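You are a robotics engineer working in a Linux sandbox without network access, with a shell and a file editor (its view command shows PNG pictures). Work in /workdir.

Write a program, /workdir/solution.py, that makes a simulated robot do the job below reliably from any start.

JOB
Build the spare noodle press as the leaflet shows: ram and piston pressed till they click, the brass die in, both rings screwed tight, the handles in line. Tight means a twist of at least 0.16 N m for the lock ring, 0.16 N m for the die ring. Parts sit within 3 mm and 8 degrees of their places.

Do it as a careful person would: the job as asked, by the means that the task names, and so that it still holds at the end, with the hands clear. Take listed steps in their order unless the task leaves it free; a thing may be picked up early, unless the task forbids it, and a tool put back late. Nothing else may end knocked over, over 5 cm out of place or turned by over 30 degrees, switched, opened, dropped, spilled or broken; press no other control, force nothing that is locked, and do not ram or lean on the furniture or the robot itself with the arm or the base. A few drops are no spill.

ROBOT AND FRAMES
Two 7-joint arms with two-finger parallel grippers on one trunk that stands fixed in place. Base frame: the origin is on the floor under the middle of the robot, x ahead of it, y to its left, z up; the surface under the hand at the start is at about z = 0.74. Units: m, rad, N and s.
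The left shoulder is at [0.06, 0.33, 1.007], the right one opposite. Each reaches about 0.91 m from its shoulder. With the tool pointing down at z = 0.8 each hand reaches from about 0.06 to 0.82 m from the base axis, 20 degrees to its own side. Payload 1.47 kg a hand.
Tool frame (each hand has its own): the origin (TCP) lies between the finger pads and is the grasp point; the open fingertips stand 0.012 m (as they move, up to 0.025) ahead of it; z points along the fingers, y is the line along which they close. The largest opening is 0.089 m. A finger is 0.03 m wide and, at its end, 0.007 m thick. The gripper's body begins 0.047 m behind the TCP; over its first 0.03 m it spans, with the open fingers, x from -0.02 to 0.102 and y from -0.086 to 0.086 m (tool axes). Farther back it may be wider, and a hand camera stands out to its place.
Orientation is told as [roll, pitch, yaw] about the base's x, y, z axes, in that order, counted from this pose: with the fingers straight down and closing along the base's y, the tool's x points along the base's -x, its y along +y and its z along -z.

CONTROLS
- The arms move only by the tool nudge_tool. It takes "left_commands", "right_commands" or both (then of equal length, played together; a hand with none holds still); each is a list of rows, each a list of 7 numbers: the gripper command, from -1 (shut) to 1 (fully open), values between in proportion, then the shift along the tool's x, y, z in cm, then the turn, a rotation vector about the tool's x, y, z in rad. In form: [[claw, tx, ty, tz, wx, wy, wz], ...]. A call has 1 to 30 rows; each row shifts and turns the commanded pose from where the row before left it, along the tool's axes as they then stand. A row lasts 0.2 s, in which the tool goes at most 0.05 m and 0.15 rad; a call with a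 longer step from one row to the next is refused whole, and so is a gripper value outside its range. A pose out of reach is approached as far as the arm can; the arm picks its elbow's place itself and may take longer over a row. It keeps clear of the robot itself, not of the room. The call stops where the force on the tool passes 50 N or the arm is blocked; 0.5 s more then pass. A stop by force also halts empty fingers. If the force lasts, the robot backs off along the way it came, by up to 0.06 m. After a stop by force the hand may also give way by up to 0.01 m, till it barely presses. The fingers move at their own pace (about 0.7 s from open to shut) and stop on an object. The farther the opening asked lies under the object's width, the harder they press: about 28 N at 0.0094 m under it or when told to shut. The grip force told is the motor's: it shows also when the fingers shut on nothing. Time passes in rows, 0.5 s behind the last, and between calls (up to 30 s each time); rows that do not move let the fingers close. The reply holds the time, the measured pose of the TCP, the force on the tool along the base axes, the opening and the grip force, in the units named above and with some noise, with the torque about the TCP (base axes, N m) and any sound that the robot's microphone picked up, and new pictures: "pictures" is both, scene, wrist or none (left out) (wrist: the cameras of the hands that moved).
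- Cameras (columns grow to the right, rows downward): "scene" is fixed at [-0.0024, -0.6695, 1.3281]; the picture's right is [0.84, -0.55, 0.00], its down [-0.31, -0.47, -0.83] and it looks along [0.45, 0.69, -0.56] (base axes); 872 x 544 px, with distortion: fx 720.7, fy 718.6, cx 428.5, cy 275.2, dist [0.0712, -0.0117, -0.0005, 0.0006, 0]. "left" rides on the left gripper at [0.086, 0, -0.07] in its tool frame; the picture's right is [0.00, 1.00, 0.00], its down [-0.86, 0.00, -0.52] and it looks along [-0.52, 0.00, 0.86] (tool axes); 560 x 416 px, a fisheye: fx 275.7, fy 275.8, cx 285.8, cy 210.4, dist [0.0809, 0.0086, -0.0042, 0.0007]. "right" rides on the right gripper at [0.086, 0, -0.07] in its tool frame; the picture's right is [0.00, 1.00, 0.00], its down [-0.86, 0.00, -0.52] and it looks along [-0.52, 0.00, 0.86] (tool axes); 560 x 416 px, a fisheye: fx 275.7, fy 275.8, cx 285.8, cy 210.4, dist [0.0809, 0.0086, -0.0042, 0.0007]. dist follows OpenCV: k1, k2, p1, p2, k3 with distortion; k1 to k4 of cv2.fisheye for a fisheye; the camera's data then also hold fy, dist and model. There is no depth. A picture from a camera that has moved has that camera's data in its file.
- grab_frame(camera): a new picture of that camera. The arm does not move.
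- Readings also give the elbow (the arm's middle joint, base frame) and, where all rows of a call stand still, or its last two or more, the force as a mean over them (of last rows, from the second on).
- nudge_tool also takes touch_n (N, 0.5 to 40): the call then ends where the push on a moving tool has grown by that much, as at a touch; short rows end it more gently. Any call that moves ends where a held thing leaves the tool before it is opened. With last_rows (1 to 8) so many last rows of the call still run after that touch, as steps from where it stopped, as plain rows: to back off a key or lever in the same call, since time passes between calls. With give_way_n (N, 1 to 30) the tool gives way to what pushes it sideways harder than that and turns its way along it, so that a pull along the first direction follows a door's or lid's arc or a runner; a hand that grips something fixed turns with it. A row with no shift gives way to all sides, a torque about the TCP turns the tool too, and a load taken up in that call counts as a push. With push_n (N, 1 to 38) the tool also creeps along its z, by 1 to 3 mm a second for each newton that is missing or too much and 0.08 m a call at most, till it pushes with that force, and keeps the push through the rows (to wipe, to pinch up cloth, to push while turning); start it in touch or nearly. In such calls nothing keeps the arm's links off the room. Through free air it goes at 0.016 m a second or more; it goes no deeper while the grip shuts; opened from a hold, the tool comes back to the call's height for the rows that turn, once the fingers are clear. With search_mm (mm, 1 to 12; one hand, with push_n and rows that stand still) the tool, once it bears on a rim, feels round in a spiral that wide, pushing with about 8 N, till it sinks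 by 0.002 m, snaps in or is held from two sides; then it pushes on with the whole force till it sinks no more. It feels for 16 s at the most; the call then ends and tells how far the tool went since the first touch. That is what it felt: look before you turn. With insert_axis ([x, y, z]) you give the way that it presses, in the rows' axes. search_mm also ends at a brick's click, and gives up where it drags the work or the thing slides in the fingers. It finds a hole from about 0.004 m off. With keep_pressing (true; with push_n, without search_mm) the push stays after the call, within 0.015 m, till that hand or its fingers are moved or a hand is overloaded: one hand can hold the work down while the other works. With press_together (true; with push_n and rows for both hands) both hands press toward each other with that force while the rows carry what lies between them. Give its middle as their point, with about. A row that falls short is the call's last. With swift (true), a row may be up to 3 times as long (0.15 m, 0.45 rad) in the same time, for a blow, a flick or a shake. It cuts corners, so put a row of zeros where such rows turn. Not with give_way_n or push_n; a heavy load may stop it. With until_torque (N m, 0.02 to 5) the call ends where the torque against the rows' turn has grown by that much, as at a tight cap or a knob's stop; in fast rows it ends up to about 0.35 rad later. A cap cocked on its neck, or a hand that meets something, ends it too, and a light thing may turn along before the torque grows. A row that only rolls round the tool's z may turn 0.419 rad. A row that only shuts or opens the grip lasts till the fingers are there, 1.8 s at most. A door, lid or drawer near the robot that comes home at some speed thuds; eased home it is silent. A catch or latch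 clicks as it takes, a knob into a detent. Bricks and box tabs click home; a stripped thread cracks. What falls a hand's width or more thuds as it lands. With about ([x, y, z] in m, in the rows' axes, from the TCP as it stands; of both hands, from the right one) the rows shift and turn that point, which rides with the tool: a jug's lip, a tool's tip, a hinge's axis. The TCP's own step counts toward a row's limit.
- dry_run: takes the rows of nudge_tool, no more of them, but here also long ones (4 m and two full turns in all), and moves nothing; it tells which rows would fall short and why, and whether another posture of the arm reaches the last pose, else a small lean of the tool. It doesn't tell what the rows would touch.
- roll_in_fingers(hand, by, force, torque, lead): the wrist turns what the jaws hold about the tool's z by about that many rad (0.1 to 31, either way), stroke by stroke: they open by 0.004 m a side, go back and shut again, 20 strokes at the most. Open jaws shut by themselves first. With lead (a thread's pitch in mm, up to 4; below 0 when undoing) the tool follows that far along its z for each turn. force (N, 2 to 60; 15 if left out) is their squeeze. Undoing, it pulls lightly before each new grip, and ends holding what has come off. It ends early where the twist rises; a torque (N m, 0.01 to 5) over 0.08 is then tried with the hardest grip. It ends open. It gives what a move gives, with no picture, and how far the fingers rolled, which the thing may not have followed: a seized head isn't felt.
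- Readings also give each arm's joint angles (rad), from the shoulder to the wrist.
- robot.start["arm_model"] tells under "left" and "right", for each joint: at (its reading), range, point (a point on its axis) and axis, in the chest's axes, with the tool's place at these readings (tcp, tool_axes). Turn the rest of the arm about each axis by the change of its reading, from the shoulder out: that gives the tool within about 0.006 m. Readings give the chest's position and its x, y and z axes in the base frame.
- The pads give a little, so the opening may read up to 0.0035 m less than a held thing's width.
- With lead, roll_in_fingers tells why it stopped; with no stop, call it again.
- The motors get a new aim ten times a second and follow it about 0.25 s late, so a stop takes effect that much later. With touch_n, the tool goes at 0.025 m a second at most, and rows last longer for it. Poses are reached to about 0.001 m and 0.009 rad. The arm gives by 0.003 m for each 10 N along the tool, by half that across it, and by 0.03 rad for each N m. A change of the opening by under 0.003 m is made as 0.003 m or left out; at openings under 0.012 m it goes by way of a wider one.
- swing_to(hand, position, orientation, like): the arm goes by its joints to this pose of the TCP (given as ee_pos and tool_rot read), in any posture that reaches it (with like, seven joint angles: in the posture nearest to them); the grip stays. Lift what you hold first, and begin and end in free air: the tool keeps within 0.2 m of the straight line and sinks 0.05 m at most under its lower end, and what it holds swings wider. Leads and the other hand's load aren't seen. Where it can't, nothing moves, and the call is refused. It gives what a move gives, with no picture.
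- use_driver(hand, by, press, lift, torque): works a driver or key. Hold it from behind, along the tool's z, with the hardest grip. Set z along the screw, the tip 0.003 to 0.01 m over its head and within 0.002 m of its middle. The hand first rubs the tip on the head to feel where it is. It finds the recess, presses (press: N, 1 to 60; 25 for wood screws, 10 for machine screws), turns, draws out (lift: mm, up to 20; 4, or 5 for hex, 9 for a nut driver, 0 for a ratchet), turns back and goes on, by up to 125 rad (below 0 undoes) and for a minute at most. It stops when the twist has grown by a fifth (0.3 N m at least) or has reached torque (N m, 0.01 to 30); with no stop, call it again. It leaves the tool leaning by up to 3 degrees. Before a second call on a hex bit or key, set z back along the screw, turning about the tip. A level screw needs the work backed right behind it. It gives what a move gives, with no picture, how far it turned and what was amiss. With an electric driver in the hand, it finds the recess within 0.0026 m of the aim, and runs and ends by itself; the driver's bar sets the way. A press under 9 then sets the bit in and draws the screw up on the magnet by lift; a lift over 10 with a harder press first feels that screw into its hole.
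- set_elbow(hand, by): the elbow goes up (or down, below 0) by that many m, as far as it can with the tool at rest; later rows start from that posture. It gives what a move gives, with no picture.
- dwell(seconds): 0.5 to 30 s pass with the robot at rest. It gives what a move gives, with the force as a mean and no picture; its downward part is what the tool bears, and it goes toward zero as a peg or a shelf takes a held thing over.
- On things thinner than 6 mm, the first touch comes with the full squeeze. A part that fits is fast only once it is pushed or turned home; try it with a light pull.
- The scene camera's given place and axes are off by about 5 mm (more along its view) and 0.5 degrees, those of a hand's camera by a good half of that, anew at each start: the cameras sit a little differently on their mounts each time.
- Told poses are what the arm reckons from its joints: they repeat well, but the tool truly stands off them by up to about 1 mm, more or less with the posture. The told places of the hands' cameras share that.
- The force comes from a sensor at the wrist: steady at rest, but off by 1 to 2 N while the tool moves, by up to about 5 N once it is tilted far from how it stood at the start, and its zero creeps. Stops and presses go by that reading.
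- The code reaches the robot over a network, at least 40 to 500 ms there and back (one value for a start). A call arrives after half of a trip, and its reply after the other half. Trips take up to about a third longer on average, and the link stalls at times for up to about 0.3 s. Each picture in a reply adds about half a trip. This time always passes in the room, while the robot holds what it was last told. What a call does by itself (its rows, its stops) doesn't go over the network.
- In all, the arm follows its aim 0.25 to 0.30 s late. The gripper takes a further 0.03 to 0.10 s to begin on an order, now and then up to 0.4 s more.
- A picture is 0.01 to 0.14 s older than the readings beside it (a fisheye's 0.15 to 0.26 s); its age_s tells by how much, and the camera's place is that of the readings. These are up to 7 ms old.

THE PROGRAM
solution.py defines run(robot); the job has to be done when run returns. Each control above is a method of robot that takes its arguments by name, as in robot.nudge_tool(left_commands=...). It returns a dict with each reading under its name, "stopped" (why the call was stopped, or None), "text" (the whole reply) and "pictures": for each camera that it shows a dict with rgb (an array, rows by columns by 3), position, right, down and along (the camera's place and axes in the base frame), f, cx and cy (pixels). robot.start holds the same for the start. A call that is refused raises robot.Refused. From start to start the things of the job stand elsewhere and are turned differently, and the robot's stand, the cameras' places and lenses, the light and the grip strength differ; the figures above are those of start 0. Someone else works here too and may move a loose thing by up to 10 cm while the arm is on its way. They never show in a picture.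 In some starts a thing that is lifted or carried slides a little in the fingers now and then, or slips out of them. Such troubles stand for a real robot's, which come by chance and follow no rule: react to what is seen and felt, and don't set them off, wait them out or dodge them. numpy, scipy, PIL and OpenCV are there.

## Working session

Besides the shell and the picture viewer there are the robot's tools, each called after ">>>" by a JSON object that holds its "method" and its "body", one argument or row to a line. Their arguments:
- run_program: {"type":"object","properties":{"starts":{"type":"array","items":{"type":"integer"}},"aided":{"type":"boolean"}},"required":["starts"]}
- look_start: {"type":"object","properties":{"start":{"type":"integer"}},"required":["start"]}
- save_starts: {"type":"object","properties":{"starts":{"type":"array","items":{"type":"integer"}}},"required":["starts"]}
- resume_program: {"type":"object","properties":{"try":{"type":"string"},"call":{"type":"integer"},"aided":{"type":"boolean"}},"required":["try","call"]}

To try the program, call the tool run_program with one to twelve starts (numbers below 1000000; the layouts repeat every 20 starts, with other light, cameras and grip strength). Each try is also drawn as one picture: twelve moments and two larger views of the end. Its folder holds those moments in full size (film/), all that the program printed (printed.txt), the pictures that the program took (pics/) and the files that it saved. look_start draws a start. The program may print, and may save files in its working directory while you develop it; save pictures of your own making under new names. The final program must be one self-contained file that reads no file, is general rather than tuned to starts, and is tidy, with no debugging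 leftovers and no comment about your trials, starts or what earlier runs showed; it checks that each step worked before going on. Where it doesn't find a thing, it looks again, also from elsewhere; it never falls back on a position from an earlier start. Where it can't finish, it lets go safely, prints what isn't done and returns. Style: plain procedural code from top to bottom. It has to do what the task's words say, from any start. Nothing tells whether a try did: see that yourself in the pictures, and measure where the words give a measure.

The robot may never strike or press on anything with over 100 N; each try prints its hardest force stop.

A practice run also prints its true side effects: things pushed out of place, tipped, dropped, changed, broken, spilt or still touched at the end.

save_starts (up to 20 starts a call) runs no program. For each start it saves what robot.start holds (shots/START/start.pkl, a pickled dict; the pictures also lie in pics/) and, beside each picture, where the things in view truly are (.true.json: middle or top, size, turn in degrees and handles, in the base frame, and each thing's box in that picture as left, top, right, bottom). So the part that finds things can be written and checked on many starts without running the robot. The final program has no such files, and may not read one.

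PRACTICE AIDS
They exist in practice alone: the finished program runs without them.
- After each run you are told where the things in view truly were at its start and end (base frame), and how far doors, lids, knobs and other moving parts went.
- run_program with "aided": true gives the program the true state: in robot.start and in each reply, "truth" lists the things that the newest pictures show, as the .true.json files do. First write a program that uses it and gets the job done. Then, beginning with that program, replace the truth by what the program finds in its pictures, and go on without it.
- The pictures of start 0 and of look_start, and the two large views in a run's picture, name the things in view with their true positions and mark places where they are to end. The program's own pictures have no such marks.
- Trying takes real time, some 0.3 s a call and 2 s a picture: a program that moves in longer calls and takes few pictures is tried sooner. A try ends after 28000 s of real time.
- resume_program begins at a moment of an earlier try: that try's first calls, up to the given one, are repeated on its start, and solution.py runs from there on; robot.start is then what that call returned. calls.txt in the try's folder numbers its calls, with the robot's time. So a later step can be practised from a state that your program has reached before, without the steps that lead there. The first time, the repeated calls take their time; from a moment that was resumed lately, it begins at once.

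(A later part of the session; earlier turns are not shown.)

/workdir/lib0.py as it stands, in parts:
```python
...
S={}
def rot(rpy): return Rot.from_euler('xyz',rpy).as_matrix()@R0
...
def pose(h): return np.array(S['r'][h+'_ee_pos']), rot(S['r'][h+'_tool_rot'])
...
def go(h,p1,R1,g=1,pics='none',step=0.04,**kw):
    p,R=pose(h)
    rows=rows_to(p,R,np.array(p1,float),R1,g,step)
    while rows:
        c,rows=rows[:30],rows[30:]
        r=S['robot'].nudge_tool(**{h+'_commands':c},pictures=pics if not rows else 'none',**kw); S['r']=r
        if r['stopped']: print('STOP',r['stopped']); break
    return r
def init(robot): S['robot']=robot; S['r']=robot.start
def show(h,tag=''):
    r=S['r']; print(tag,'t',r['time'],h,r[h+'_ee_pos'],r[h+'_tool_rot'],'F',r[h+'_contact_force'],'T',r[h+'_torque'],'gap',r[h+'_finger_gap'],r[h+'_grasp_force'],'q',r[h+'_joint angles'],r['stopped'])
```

>>> {"method": "run_program", "body": {
  "starts": [0]
}}

```text
start 0: the program ran to its end; ended at 16 s after 10 calls; force stops 0; side effects: none; picture: runs/003_start0/film.png
truly, at the start (base frame, m): pale wooden handle middle [0.356, -0.057, 0.749], turned 173.0 degrees; pipe barrel middle [0.383, -0.202, 0.792], turned -29.0 degrees; dark wooden handle middle [0.255, 0.147, 0.749], turned 98.0 degrees; ribbed sleeve middle [0.562, -0.142, 0.759], turned -156.0 degrees; brass noodle die middle [0.268, -0.254, 0.747], turned -145.0 degrees; wooden ram middle [0.48, 0.257, 0.754], turned -130.0 degrees; piston head middle [0.569, 0.254, 0.748], turned -175.0 degrees; lock ring middle [0.554, -0.021, 0.748], turned -175.0 degrees; die ring middle [0.447, 0.066, 0.751], turned 157.0 degrees; slotted ribbon die middle [0.34, -0.32, 0.747], turned -60.0 degrees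; leaflet middle [0.735, 0.068, 0.873], turned -93.0 degrees
truly, at the end (base frame, m): pale wooden handle middle [0.356, -0.057, 0.749], turned 173.0 degrees; pipe barrel middle [0.383, -0.202, 0.792], turned -29.0 degrees; dark wooden handle middle [0.255, 0.147, 0.749], turned 98.0 degrees; ribbed sleeve middle [0.562, -0.142, 0.759], turned -156.0 degrees; brass noodle die middle [0.268, -0.254, 0.747], turned -145.0 degrees; wooden ram middle [0.48, 0.257, 0.754], turned -130.0 degrees; piston head middle [0.569, 0.254, 0.748], turned -175.0 degrees; lock ring middle [0.554, -0.021, 0.748], turned -175.0 degrees; die ring middle [0.447, 0.066, 0.751], turned 157.0 degrees; leaflet middle [0.735, 0.068, 0.873], turned -93.0 degrees; slotted ribbon die middle [0.34, -0.32, 0.747], turned -60.0 degrees; pink mesh rack middle [0.335, -0.515, 0.75], turned -90.0 degrees; pink mesh rack middle [0.535, -0.585, 0.75], turned -70.0 degrees
position: [0.0001, 0.0, 1.0069]
chest axes: [[1.0, -0.0001, 0.0], [0.0001, 1.0, 0.0], [0.0, 0.0, 1.0]]
 t 3.6 left [0.565, 0.0704, 1.0029] [0.002, -0.498, 0.005] F [0.1, 1.5, 0.1] T [-0.17, -0.04, -0.07] gap 0.0889 0.1 q [1.873, 0.15, -1.374, 2.066, -0.176, 0.621, -2.482] None
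 t 6.0 left [0.6923, 0.2041, 0.9636] [-0.002, -0.503, -0.005] F [-0.9, 0.5, -0.1] T [-0.06, -0.13, -0.01] gap 0.0889 0.1 q [0.813, 0.358, -0.649, 1.873, 0.209, 0.494, -3.06] None
 t 7.3 left [0.6915, 0.1202, 0.964] [0.0, -0.501, 0.005] F [-0.5, 1.3, -0.1] T [-0.13, -0.09, -0.06] gap 0.0889 0.0 q [0.871, 0.428, -0.586, 1.756, 0.093, 0.552, -2.82] None
 t 8.6 left [0.6921, 0.018, 0.9637] [0.002, -0.499, -0.002] F [-0.3, 0.9, 0.2] T [-0.09, -0.06, -0.03] gap 0.0889 0.0 q [0.962, 0.592, -0.579, 1.515, 0.101, 0.674, -2.674] None
 t 9.8 left [0.6906, -0.073, 0.9634] [0.002, -0.497, -0.002] F [-0.8, 1.0, 0.0] T [-0.12, -0.13, -0.05] gap 0.0889 0.0 q [0.963, 0.78, -0.524, 1.183, 0.089, 0.836, -2.539] None
 t 11.1 left [0.652, -0.0729, 0.8952] [-0.002, -0.499, -0.002] F [-0.9, 0.8, 0.1] T [-0.08, -0.11, -0.03] gap 0.0889 0.1 q [1.087, 0.738, -0.565, 1.484, 0.086, 0.609, -2.484] None
 t 12.5 left [0.6519, 0.0181, 0.8942] [-0.003, -0.503, -0.002] F [-0.9, 0.6, 0.3] T [-0.06, -0.12, -0.01] gap 0.0889 0.1 q [1.054, 0.569, -0.597, 1.777, 0.086, 0.449, -2.611] None
 t 14.5 left [0.6515, 0.116, 0.8946] [-0.004, -0.501, 0.002] F [-0.9, 0.8, -0.1] T [-0.09, -0.13, -0.03] gap 0.0889 0.0 q [0.92, 0.419, -0.574, 1.988, 0.054, 0.335, -2.749] None
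 t 15.9 left [0.6518, 0.2102, 0.8952] [0.004, -0.497, 0.004] F [-0.3, 1.4, 0.4] T [-0.13, -0.05, -0.05] gap 0.0889 0.1 q [0.642, 0.305, -0.436, 2.108, 0.007, 0.272, -2.889] None
time: 15.9
left_ee_pos: [0.6518, 0.2102, 0.8952]
left_tool_rot: [0.004, -0.497, 0.004]
left_contact_force: [-0.3, 1.4, 0.4]
left_torque: [-0.13, -0.05, -0.05]
left_finger_gap: 0.0889
left_grasp_force: 0.1
left_joint angles: [0.642, 0.305, -0.436, 2.108, 0.007, 0.272, -2.889]
left_elbow: [0.1801, 0.268, 1.2719]
right_ee_pos: [0.3998, -0.3494, 1.0498]
right_tool_rot: [0.0, 0.0, 0.0]
right_contact_force: [0.0, 0.3, -0.1]
right_torque: [-0.04, -0.01, -0.01]
right_finger_gap: 0.0889
right_grasp_force: 0.1
right_joint angles: [0.885, -0.668, -0.693, 2.231, -0.41, 1.464, -2.789]
right_elbow: [-0.009, -0.467, 1.262]
left joints allow a turn about the tool's z of: [0.873, -6.283]
chest position: [0.0001, 0.0001, 1.0069]
chest axes: [[1.0, 0.0001, 0.0], [-0.0001, 1.0, -0.0001], [0.0, 0.0001, 1.0]]
```

```bash
cd /workdir; ls runs/003_start0 runs/003_start0/pics; cat runs/003_start0/calls.txt | cut -c1-200; python3 - <<'E'
import cv2,numpy as np,glob,json
import sys
fs=sorted(glob.glob('runs/003_start0/pics/*left.png'))
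open('cam.py','w').write('''
import numpy as np, cv2, json
def load(f):
    j=json.load(open(f[:-4]+'.json')); j={k:(np.array(v) if isinstance(v,list) else v) for k,v in j.items()}
    j['rgb']=cv2.imread(f)[:,:,::-1].copy(); return j
def project(c,P):
    P=np.asarray(P,float)-c['position']
    x,y,z=P@c['right'],P@c['down'],P@c['along']; k=c['dist']
    if c['model']=='fisheye':
        r=np.hypot(x,y)+1e-12; t=np.arctan2(r,z); t2=t*t
        s=t*(1+t2*(k[0]+t2*(k[1]+t2*(k[2]+t2*k[3]))))/r
        return np.stack([c['f']*x*s+c['cx'],c['fy']*y*s+c['cy']],-1)
    x,y=x/z,y/z; r2=x*x+y*y; s=1+r2*(k[0]+r2*(k[1]+r2*k[4]))
    return np.stack([c['f']*(x*s+2*k[2]*x*y+k[3]*(r2+2*x*x))+c['cx'],c['fy']*(y*s+k[2]*(r2+2*y*y)+2*k[3]*x*y)+c['cy']],-1)
def plane(c,o,eu,ev,w,h,res,interp=cv2.INTER_CUBIC):
    u=(np.arange(w)-(w-1)/2)*res; v=(np.arange(h)-(h-1)/2)*res
    P=np.asarray(o)+u[None,:,None]*np.asarray(eu)+v[:,None,None]*np.asarray(ev)
    m=project(c,P).astype(np.float32)
    return cv2.remap(c['rgb'],m[...,0],m[...,1],interp)
''')
sys.path.insert(0,'.')
from cam import *
print(fs)
fs=[f for f in fs if '000_' not in f]
n=np.array([-0.866,0,0.5]); up=np.array([0.5,0,0.866]); c=np.array([0.715,0.068,0.873])
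L=[(0.30,0,0),(0.17,0.14,0.03),(0.17,0.05,0.03),(0.17,-0.05,0.03),(0.17,-0.14,0.03),(0.17,-0.14,-0.05),(0.17,-0.05,-0.05),(0.17,0.05,-0.05),(0.17,0.14,-0.05)]
cv2.imwrite('pics/l0.png',plane(load(fs[0]),c,[0,-1,0],-up,1400,1000,0.00034)[:,:,::-1])
ims=[plane(load(f),c+np.array([0,u,0])+up*(v-0.01),[0,-1,0],-up,700,800,0.00025)[:,:,::-1] for f,(d,u,v) in zip(fs[1:],L[1:])]
cv2.imwrite('pics/l1.png',np.hstack(ims[0:2]));cv2.imwrite('pics/l2.png',np.hstack(ims[2:4]));cv2.imwrite('pics/l3.png',np.hstack(ims[7:5:-1]));cv2.imwrite('pics/l4.png',np.hstack(ims[5:3:-1]))
E
```

```text
runs/003_start0:
calls.txt
film
film.png
pics
printed.txt
solution.py

runs/003_start0/pics:
000_left.json
000_left.png
000_right.json
000_right.png
000_scene.json
000_scene.png
002_left.json
002_left.png
003_left.json
003_left.png
005_left.json
005_left.png
006_left.json
006_left.png
007_left.json
007_left.png
008_left.json
008_left.png
010_left.json
010_left.png
011_left.json
011_left.png
012_left.json
012_left.png
1 2.0 s nudge_tool
2 3.6 s nudge_tool
3 6.0 s nudge_tool
4 7.3 s nudge_tool
5 8.6 s nudge_tool
6 9.8 s nudge_tool
7 11.1 s nudge_tool
8 12.5 s nudge_tool
9 14.5 s nudge_tool
10 15.9 s nudge_tool
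['runs/003_start0/pics/000_left.png', 'runs/003_start0/pics/002_left.png', 'runs/003_start0/pics/003_left.png', 'runs/003_start0/pics/005_left.png', 'runs/003_start0/pics/006_left.png', 'runs/003_start0/pics/007_left.png', 'runs/003_start0/pics/008_left.png', 'runs/003_start0/pics/010_left.png', 'runs/003_start0/pics/011_left.png', 'runs/003_start0/pics/012_left.png']
```

View /workdir/pics/l0.png

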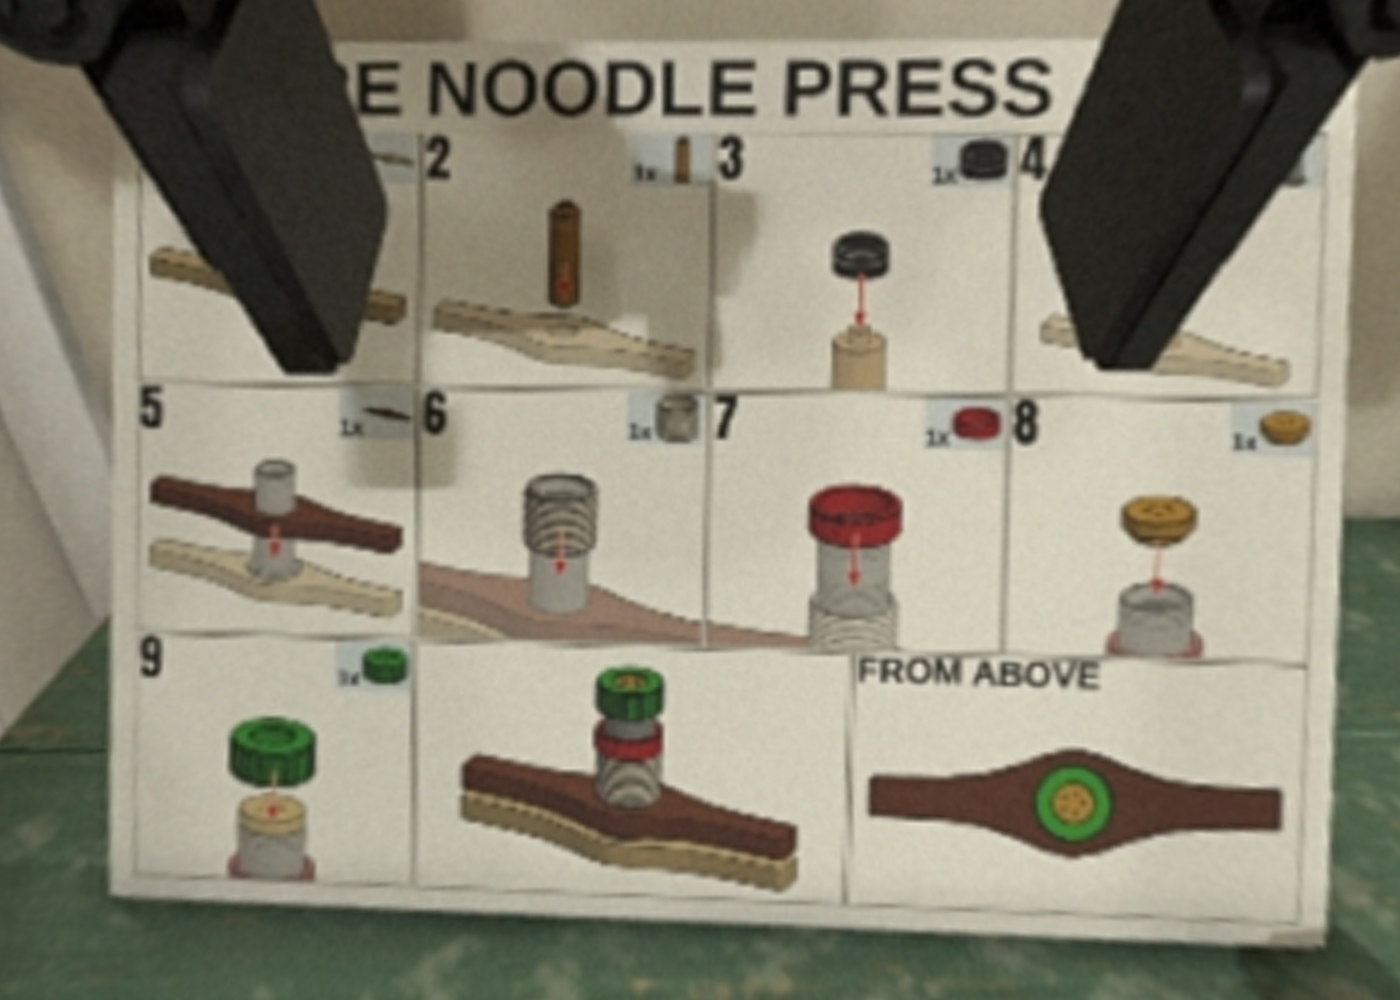

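```bash
cd /workdir; python3 - <<'E'
import cv2,numpy as np
a=[cv2.imread(f'pics/l{i}.png') for i in (1,2,3,4)]
cv2.imwrite('pics/la.png',cv2.resize(np.vstack([np.hstack([a[0],a[1]]),np.hstack([a[2],a[3]])]),None,fx=.7,fy=.7,interpolation=cv2.INTER_AREA))
E
```

```text
(no output)
```

View /workdir/pics/la.png

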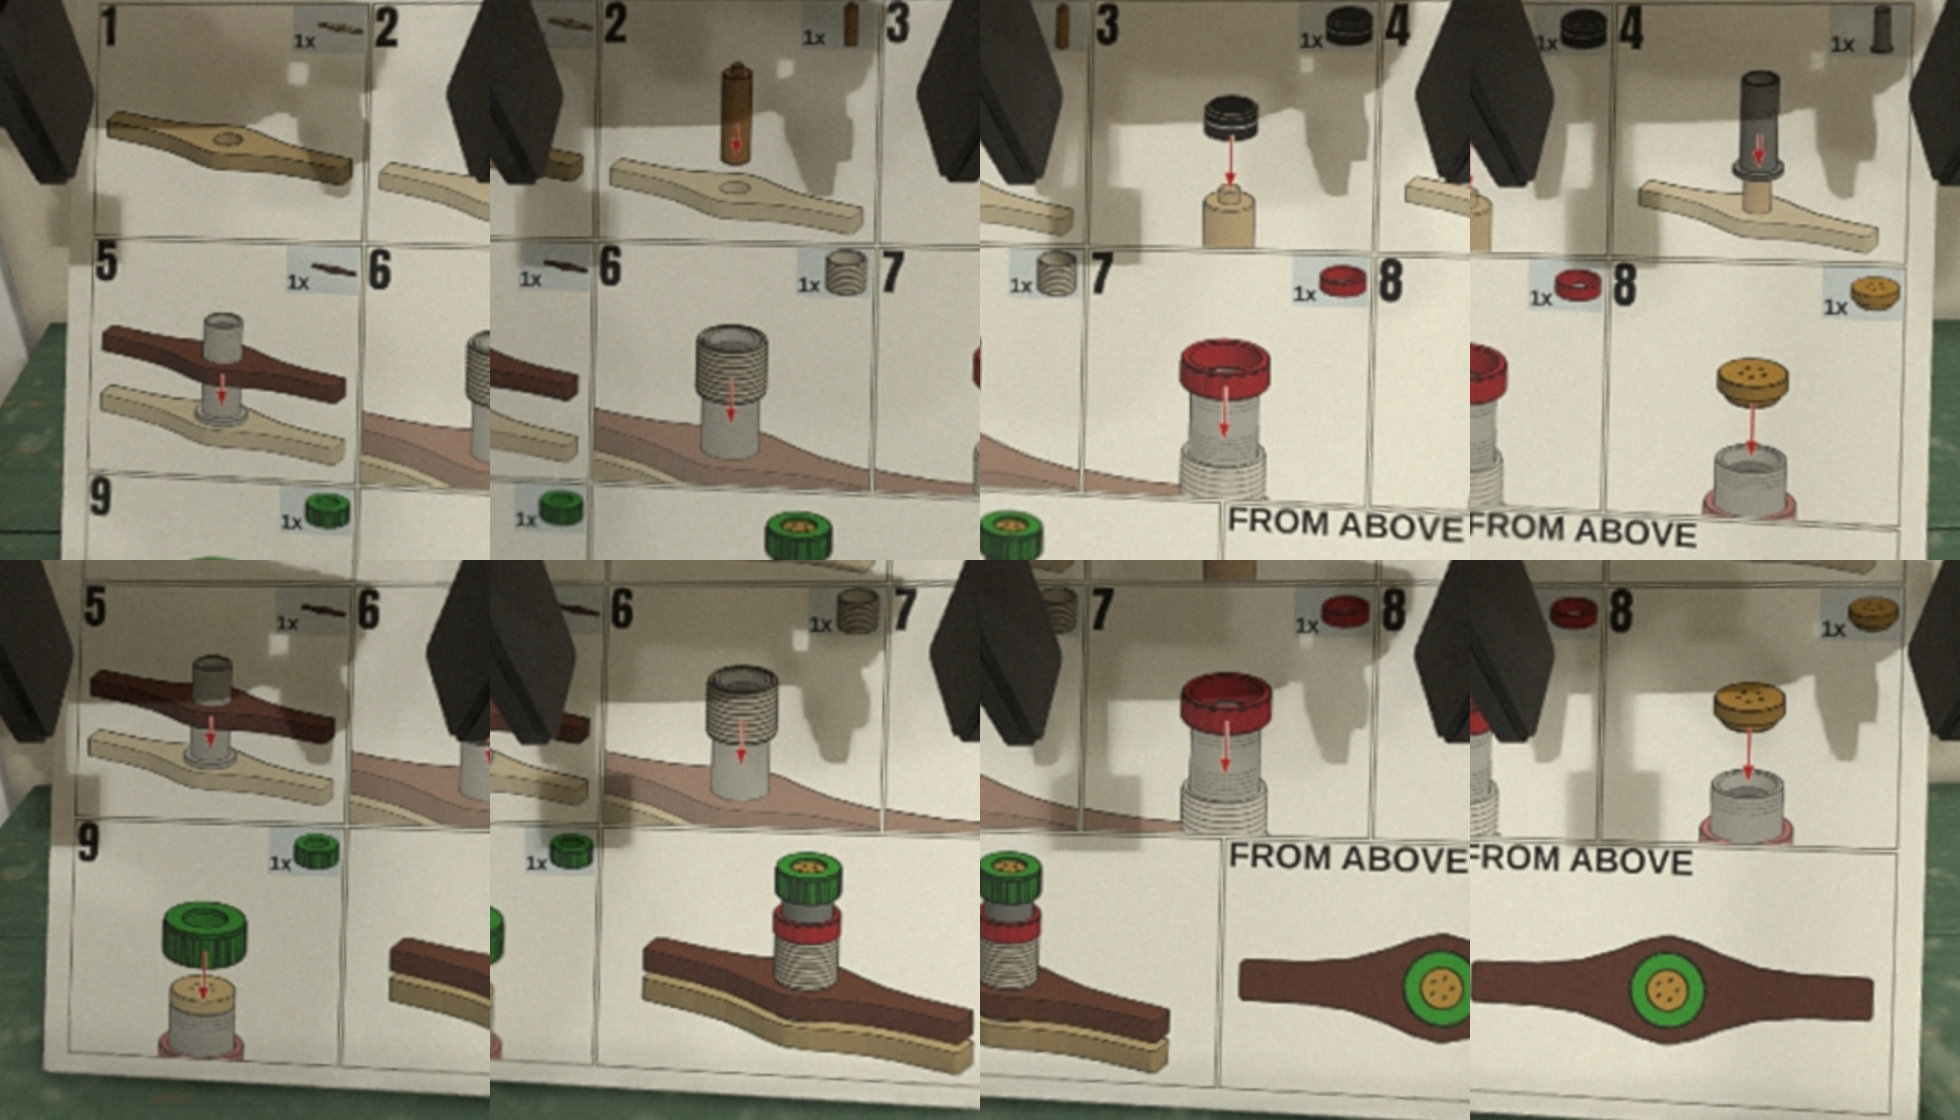

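```bash
cd /workdir; cat > body.py <<'E'
def look(h,tgt,yaw,elev,dist,g=1):
    # camera axis tilted elev from vertical
    R=rot([0,0.5440-elev,yaw])
    a=R@np.array([-0.518,0,0.855]); d=R@np.array([-0.855,0,-0.518])
    cam=np.array(tgt)-dist*(a*np.cos(0.12)-d*np.sin(0.12))
    p=cam-R@np.array([0.086,0,-0.07])
    r=go(h,p,R,pics='wrist',g=g); show(h,str(tgt))
def run(robot):
    init(robot)
    go('right',[0.40,-0.35,1.05],rot([0,0,0]))
    for t in [[0.48,0.257,0.754],[0.569,0.254,0.75],[0.447,0.066,0.755],[0.255,0.147,0.755],[0.356,-0.057,0.755]]:
        look('left',t,0,0.12,0.13)
        look('left',t,0,0.7,0.17)
    go('left',[0.40,0.35,1.05],rot([0,0,0]))
    for t,dd in [([0.554,-0.021,0.75],0.13),([0.562,-0.142,0.77],0.13),([0.383,-0.202,0.81],0.16),([0.268,-0.254,0.75],0.13),([0.34,-0.32,0.75],0.13)]:
        p,R=pose('right'); go('right',[p[0],p[1],0.93],R); go('right',[t[0],t[1],0.93],R)
        look('right',t,0,0.12,dd)
        look('right',t,0,0.7,dd+0.04)
E
cat lib0.py body.py > solution.py
```

```text
(no output)
```

>>> {"method": "run_program", "body": {
  "starts": [0]
}}

```text
start 0: the program ran to its end; ended at 54 s after 32 calls; force stops 0; side effects: none; picture: runs/004_start0/film.png
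truly, at the start (base frame, m): pale wooden handle middle [0.356, -0.057, 0.749], turned 173.0 degrees; pipe barrel middle [0.383, -0.202, 0.792], turned -29.0 degrees; dark wooden handle middle [0.255, 0.147, 0.749], turned 98.0 degrees; ribbed sleeve middle [0.562, -0.142, 0.759], turned -156.0 degrees; brass noodle die middle [0.268, -0.254, 0.747], turned -145.0 degrees; wooden ram middle [0.48, 0.257, 0.754], turned -130.0 degrees; piston head middle [0.569, 0.254, 0.748], turned -175.0 degrees; lock ring middle [0.554, -0.021, 0.748], turned -175.0 degrees; die ring middle [0.447, 0.066, 0.751], turned 157.0 degrees; slotted ribbon die middle [0.34, -0.32, 0.747], turned -60.0 degrees; leaflet middle [0.735, 0.068, 0.873], turned -93.0 degrees
truly, at the end (base frame, m): pale wooden handle middle [0.356, -0.057, 0.749], turned 173.0 degrees; pipe barrel middle [0.384, -0.201, 0.792], turned -29.0 degrees; dark wooden handle middle [0.255, 0.147, 0.749], turned 98.0 degrees; ribbed sleeve middle [0.562, -0.142, 0.759], turned -156.0 degrees; brass noodle die middle [0.268, -0.254, 0.747], turned -145.0 degrees; wooden ram middle [0.48, 0.257, 0.754], turned -130.0 degrees; piston head middle [0.569, 0.254, 0.748], turned -175.0 degrees; lock ring middle [0.554, -0.021, 0.748], turned -175.0 degrees; die ring middle [0.447, 0.066, 0.751], turned 157.0 degrees; slotted ribbon die middle [0.34, -0.32, 0.747], turned -60.0 degrees; pink mesh rack middle [0.335, -0.515, 0.75], turned -90.0 degrees; pink mesh rack middle [0.535, -0.585, 0.75], turned -70.0 degrees
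 0.0] F [-0.4, 0.2, 0.0] T [-0.03, -0.06, 0.0] gap 0.0889 0.0 q [1.45, -0.742, -0.75, 2.943, -0.829, 0.86, -1.738] None
[0.356, -0.057, 0.755] t 18.3 left [0.4048, -0.0576, 0.7841] [0.002, 0.428, -0.002] F [0.1, -0.4, -0.3] T [0.03, 0.05, -0.04] gap 0.0889 0.1 q [3.061, -1.021, -2.068, 1.656, -0.562, 1.26, -2.018] None
[0.356, -0.057, 0.755] t 20.0 left [0.3593, -0.0564, 0.8427] [-0.002, -0.155, 0.003] F [-0.5, 0.1, 0.3] T [0.0, -0.07, 0.01] gap 0.0889 0.1 q [2.944, -0.504, -1.923, 2.175, -0.829, 0.867, -1.602] None
[0.554, -0.021, 0.75] t 28.7 right [0.6048, -0.0212, 0.782] [0.0, 0.421, -0.002] F [-0.2, 0.3, 0.2] T [-0.05, -0.04, 0.02] gap 0.0889 0.0 q [0.567, 1.278, -0.429, 0.574, 0.559, 1.738, -2.812] None
[0.554, -0.021, 0.75] t 30.5 right [0.5564, -0.021, 0.8356] [0.003, -0.155, -0.002] F [0.1, 0.2, 0.0] T [-0.03, 0.0, -0.01] gap 0.0889 0.0 q [1.271, 0.6, -0.78, 1.857, 0.482, 0.752, -2.869] None
[0.562, -0.142, 0.77] t 35.0 right [0.6122, -0.1431, 0.8015] [0.0, 0.417, 0.0] F [-0.1, 0.3, -0.3] T [-0.05, -0.01, 0.02] gap 0.0889 0.0 q [0.518, 0.984, -0.433, 1.075, 0.433, 1.573, -3.047] None
[0.562, -0.142, 0.77] t 36.8 right [0.5647, -0.1414, 0.8562] [0.003, -0.15, -0.004] F [0.0, 0.1, 0.0] T [-0.04, -0.03, -0.01] gap 0.0889 0.1 q [0.88, 0.319, -0.531, 2.068, 0.173, 0.663, -2.883] None
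[0.383, -0.202, 0.81] t 41.1 right [0.4324, -0.2008, 0.8714] [0.005, 0.428, 0.004] F [0.0, 0.5, -0.1] T [-0.08, -0.02, 0.02] gap 0.0889 0.2 q [0.948, 0.257, -0.723, 2.056, 0.265, 1.328, -3.058] None
[0.383, -0.202, 0.81] t 42.8 right [0.3697, -0.2034, 0.9211] [0.0, -0.155, -0.005] F [0.1, -0.1, -0.1] T [0.02, -0.01, 0.01] gap 0.0889 0.0 q [0.899, -0.578, -0.463, 2.688, -0.419, 0.883, -2.398] None
[0.268, -0.254, 0.75] t 46.5 right [0.3175, -0.254, 0.781] [-0.007, 0.429, 0.004] F [-0.2, 0.3, 0.1] T [-0.05, -0.06, 0.03] gap 0.0889 0.1 q [1.189, 0.072, -0.955, 2.588, 0.176, 0.942, -3.058] None
[0.268, -0.254, 0.75] t 48.1 right [0.2699, -0.2541, 0.836] [0.009, -0.16, -0.003] F [0.2, 0.3, -0.4] T [-0.05, 0.0, -0.03] gap 0.0889 0.0 q [0.7, -0.984, -0.499, 3.154, -0.634, 0.85, -2.351] None
[0.34, -0.32, 0.75] t 52.7 right [0.3893, -0.3197, 0.7808] [0.0, 0.421, -0.002] F [-0.3, 0.6, -0.1] T [-0.08, -0.04, 0.04] gap 0.0889 0.0 q [2.072, -0.445, -2.044, 2.349, -0.417, 1.068, -2.775] None
[0.34, -0.32, 0.75] t 54.4 right [0.3428, -0.3209, 0.8368] [-0.004, -0.16, -0.002] F [0.2, 0.0, 0.2] T [-0.03, 0.0, 0.0] gap 0.0889 0.1 q [0.745, -0.745, -0.878, 2.946, -0.871, 0.747, -2.501] None
```

```bash
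cd /workdir; python3 - <<'E'
import cv2,numpy as np,glob
fs=[f for f in sorted(glob.glob('runs/004_start0/pics/*.png')) if '000_' not in f]
print(len(fs))
ims=[cv2.resize(cv2.imread(f)[55:295,166:406][::-1,::-1],(400,400),interpolation=cv2.INTER_CUBIC) for f in fs]
ims=[(255*(i/255.)**0.7).astype(np.uint8) for i in ims]
cv2.imwrite('pics/p.png',np.vstack([np.hstack(ims[0:10:2]),np.hstack(ims[1:10:2]),np.hstack(ims[10::2]),np.hstack(ims[11::2])]))
E
```

```text
20
```

View /workdir/pics/p.png

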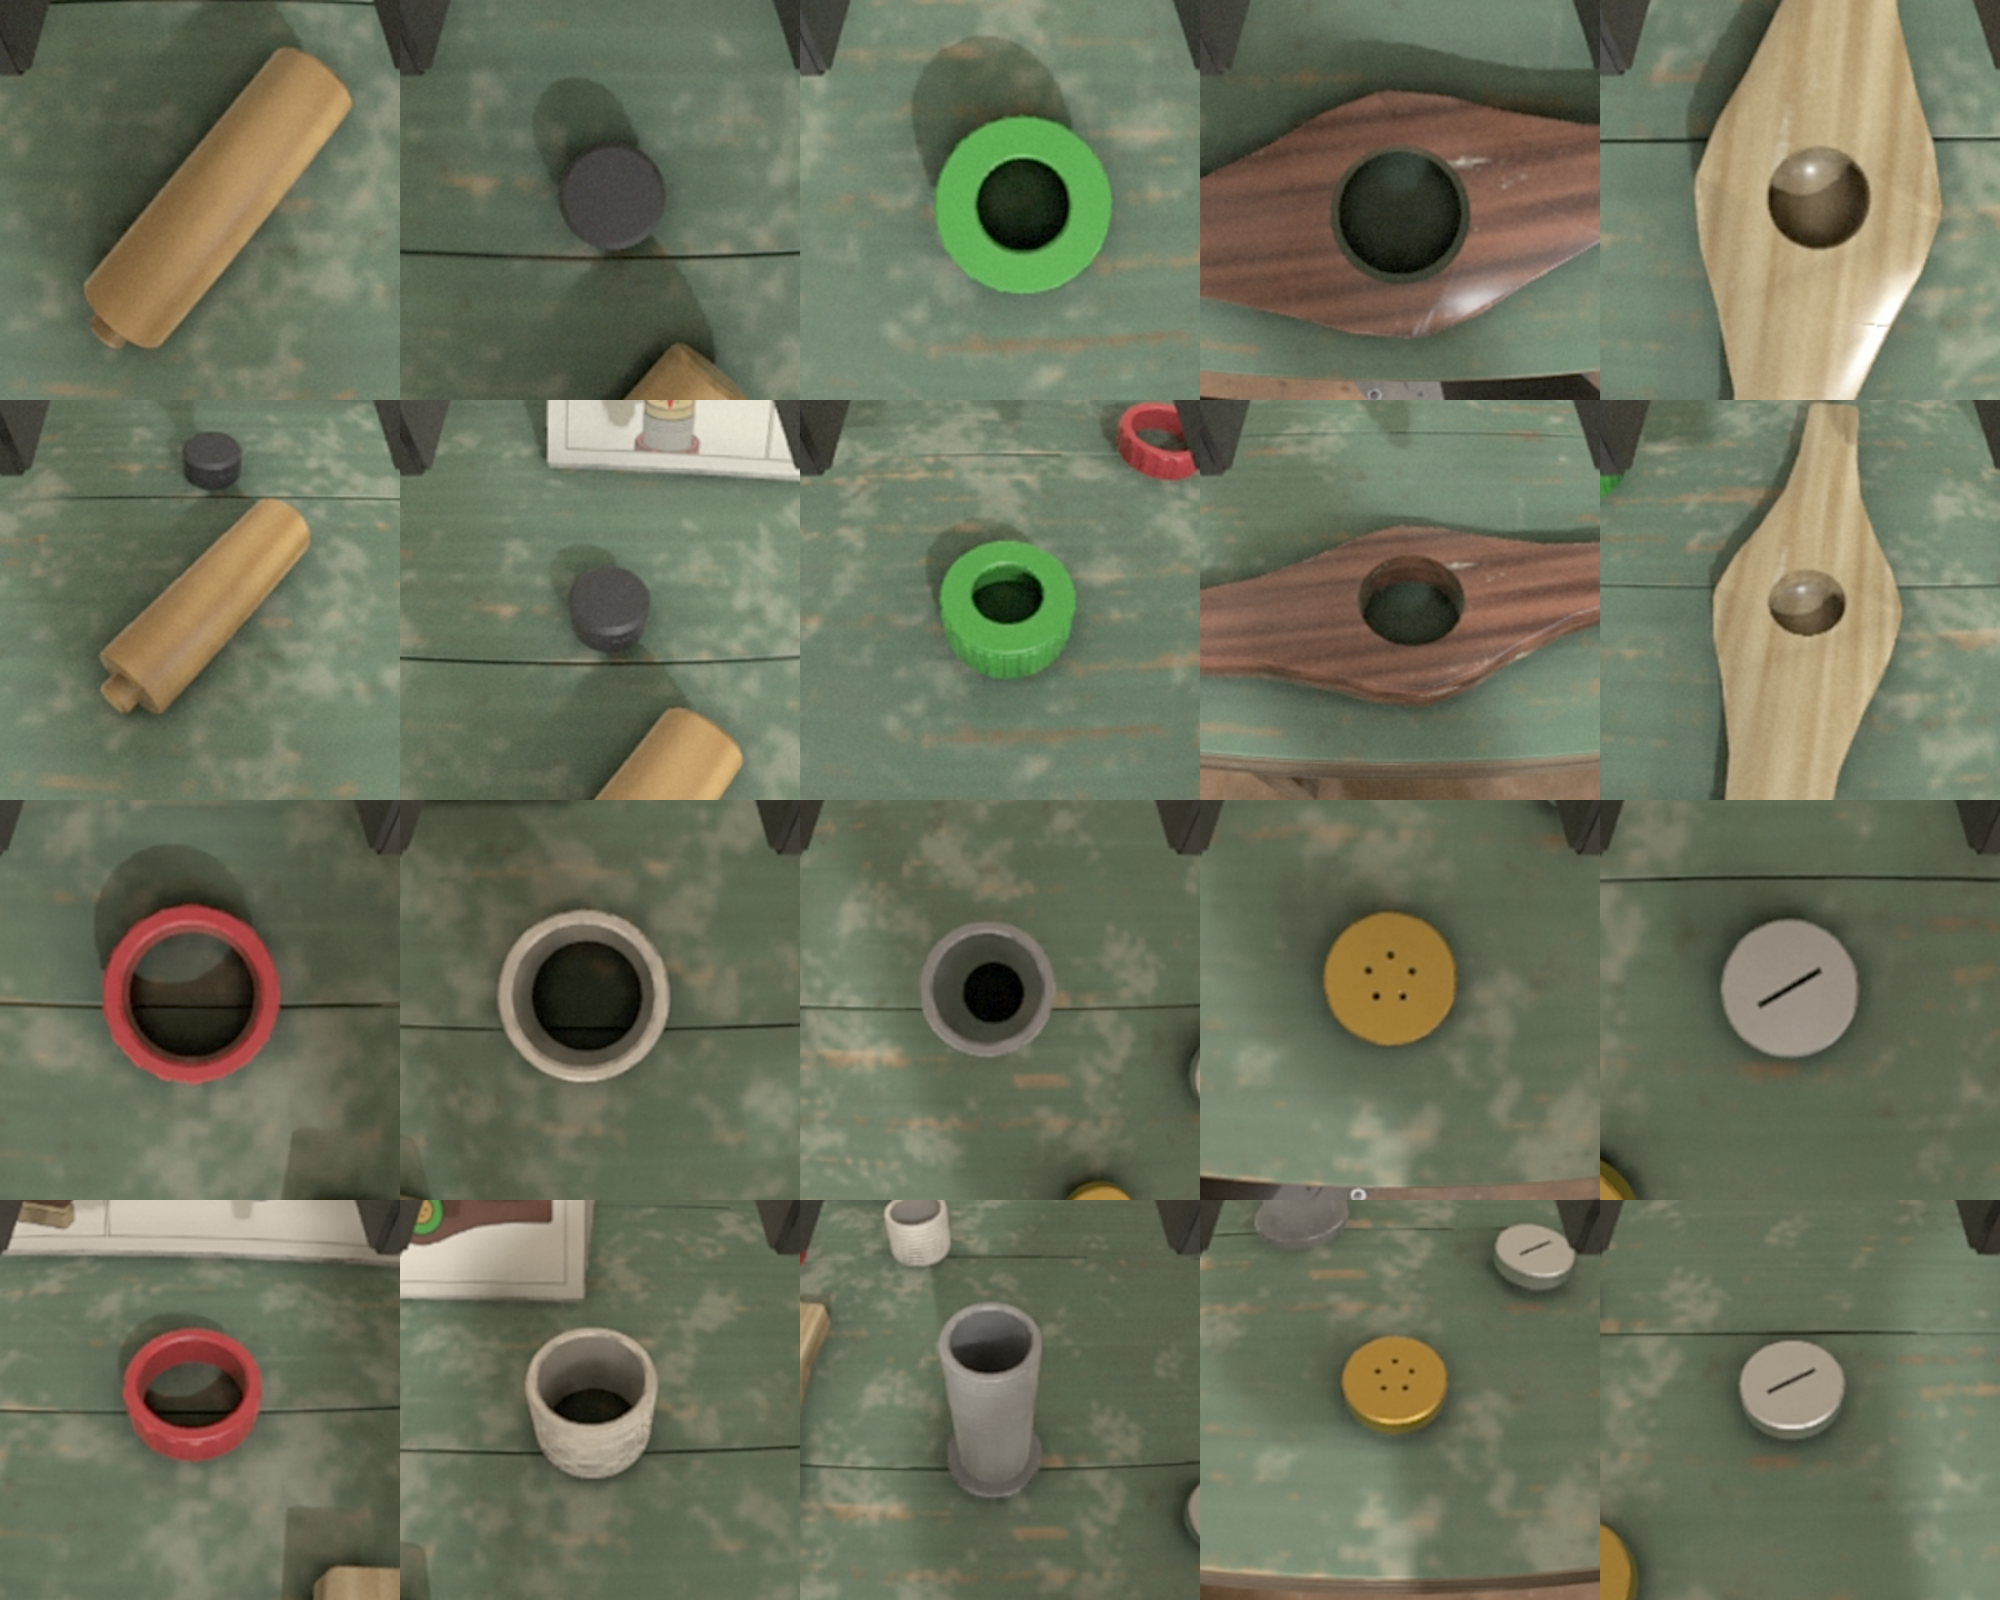

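```bash
cd /workdir; cat > body.py <<'E'
def nd(h,rows,**kw):
    S['r']=S['robot'].nudge_tool(**{h+'_commands':rows},**kw); return S['r']
def run(robot):
    init(robot)
    h='right'
    print([k for k in robot.start.keys()])
    go(h,[0.47,-0.33,0.80],rot([0,0,0])); show(h,'a')
    for i in range(3): nd(h,[[1,0,0,0,0,0,0]]); show(h,'zero')
    for i in range(4): nd(h,[[1,0.03,0,0,0,0,0]]); show(h,'x-0.3mm')
    for i in range(4): nd(h,[[1,0,0.03,0,0,0,0]]); show(h,'y+0.3mm')
    for i in range(3): nd(h,[[1,0,0,0,0,0.003,0]]); show(h,'wy.003')
    for i in range(3): go(h,[0.47,-0.33,0.80],rot([0,0,0])); show(h,'corr')
    for g in (1,0.1,-0.2,-0.4,-1):
        go(h,[0.47,-0.33,0.775],rot([0,0,0]),g=g)
        nd(h,[[g,0,0,0,0,0,0]]*2,pictures='wrist'); show(h,'g%.1f'%g)
        r=nd(h,[[g,0,0,0.2,0,0,0]]*15,touch_n=3); show(h,'touch')
        nd(h,[[g,0,0,0,0,0,0]]*3); show(h,'hold')
        nd(h,[[g,0,0,0.1,0,0,0]]*2); show(h,'+2mm')
        nd(h,[[g,0,0,0,0,0,0]]*3); show(h,'hold')
        nd(h,[[g,0,0,0,0,0,0]]*3); show(h,'hold')
        go(h,[0.47,-0.33,0.775],rot([0,0,0]),g=g); show(h,'up')
    print(r['text']); print(r.keys())
    r=robot.dry_run(right_commands=[[1,-40,0,0,0,0,0]]); print(r)
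    r=robot.dry_run(right_commands=[[1,0,0,0,0,0,2]]); print(r)
    r=robot.dry_run(right_commands=[[1,0,0,-10,0,0,-2]]); print(r)
E
cat lib0.py body.py > solution.py
```

```text
(no output)
```

>>> {"method": "run_program", "body": {
  "starts": [0]
}}

```text
start 0: the program ran to its end; ended at 67 s after 61 calls; force stops 0; side effects: none; picture: runs/005_start0/film.png
truly, at the start (base frame, m): pale wooden handle middle [0.356, -0.057, 0.749], turned 173.0 degrees; pipe barrel middle [0.383, -0.202, 0.792], turned -29.0 degrees; dark wooden handle middle [0.255, 0.147, 0.749], turned 98.0 degrees; ribbed sleeve middle [0.562, -0.142, 0.759], turned -156.0 degrees; brass noodle die middle [0.268, -0.254, 0.747], turned -145.0 degrees; wooden ram middle [0.48, 0.257, 0.754], turned -130.0 degrees; piston head middle [0.569, 0.254, 0.748], turned -175.0 degrees; lock ring middle [0.554, -0.021, 0.748], turned -175.0 degrees; die ring middle [0.447, 0.066, 0.751], turned 157.0 degrees; slotted ribbon die middle [0.34, -0.32, 0.747], turned -60.0 degrees; leaflet middle [0.735, 0.068, 0.873], turned -93.0 degrees
truly, at the end (base frame, m): pale wooden handle middle [0.356, -0.057, 0.749], turned 173.0 degrees; pipe barrel middle [0.383, -0.202, 0.792], turned -29.0 degrees; dark wooden handle middle [0.255, 0.147, 0.749], turned 98.0 degrees; ribbed sleeve middle [0.562, -0.142, 0.759], turned -156.0 degrees; brass noodle die middle [0.268, -0.254, 0.747], turned -145.0 degrees; wooden ram middle [0.48, 0.257, 0.754], turned -130.0 degrees; piston head middle [0.569, 0.254, 0.748], turned -175.0 degrees; lock ring middle [0.554, -0.021, 0.748], turned -175.0 degrees; die ring middle [0.447, 0.066, 0.751], turned 157.0 degrees; slotted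 ribbon die middle [0.34, -0.32, 0.747], turned -60.0 degrees; pink mesh rack middle [0.335, -0.515, 0.75], turned -90.0 degrees; pink mesh rack middle [0.535, -0.585, 0.75], turned -70.0 degrees; leaflet middle [0.735, 0.068, 0.873], turned -93.0 degrees
42, -1.866, 2.384, -1.061, 0.836, -2.398] None
up t 66.8 right [0.4696, -0.3309, 0.7731] [0.004, 0.003, -0.002] F [-0.3, 0.3, 0.1] T [-0.07, -0.02, 0.0] gap 0.0 22.7 q [1.799, -0.737, -1.829, 2.386, -1.031, 0.855, -2.419] None
time: 61.3
left_ee_pos: [0.4832, 0.227, 0.9996]
left_tool_rot: [0.0, -0.002, 0.0]
left_contact_force: [-0.1, 0.2, -0.2]
left_torque: [-0.02, -0.01, 0.0]
left_finger_gap: 0.0889
left_grasp_force: 0.0
left_joint angles: [1.63, -0.466, -1.201, 2.072, -0.452, 1.279, -2.534]
left_elbow: [0.1161, 0.441, 1.277]
right_ee_pos: [0.4701, -0.3291, 0.7644]
right_tool_rot: [0.0, -0.002, 0.0]
right_contact_force: [-0.2, -0.1, 0.5]
right_torque: [-0.03, -0.05, 0.0]
right_finger_gap: 0.0
right_grasp_force: 22.7
right_joint angles: [1.829, -0.742, -1.866, 2.386, -1.061, 0.834, -2.398]
right_elbow: [0.1621, -0.5191, 1.2126]
right joints allow a turn about the tool's z of: [6.109, -0.698]
chest position: [0.0001, 0.0, 1.0069]
chest axes: [[1.0, 0.0, 0.0], [0.0, 1.0, 0.0], [0.0, 0.0, 1.0]]
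stopped in row 7 (right hand): the force on the tool changed by as much as was asked; the commanded pose now lies on the row's line, as far along as the tool got
dict_keys(['stopped', 'text', 'time', 'left_ee_pos', 'left_tool_rot', 'left_contact_force', 'left_torque', 'left_finger_gap', 'left_grasp_force', 'left_joint angles', 'left_elbow', 'right_ee_pos', 'right_tool_rot', 'right_contact_force', 'right_torque', 'right_finger_gap', 'right_grasp_force', 'right_joint angles', 'right_elbow', "right joints allow a turn about the tool's z of", 'chest position', 'chest axes', 'stopped in row 7 (right hand)', 'pictures'])
{'stopped': None, 'text': 'right hand would fall short: row 1 (row 1: joint 1, 7 at its end (1 is at the shoulder); short by 0.087 m and 0.0 rad; no clear posture reaches the last pose from here)', 'right hand would fall short': 'row 1 (row 1: joint 1, 7 at its end (1 is at the shoulder); short by 0.087 m and 0.0 rad; no clear posture reaches the last pose from here)', 'pictures': {}}
{'stopped': None, 'text': 'every row is in reach', 'every row is in reach': '', 'pictures': {}}
{'stopped': None, 'text': 'right hand would fall short: row 1 (row 1: joint 7 at its end (1 is at the shoulder); short by 0.058 m and 1.152 rad; another posture of the arm reaches the last pose)', 'right hand would fall short': 'row 1 (row 1: joint 7 at its end (1 is at the shoulder); short by 0.058 m and 1.152 rad; another posture of the arm reaches the last pose)', 'pictures': {}}
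```

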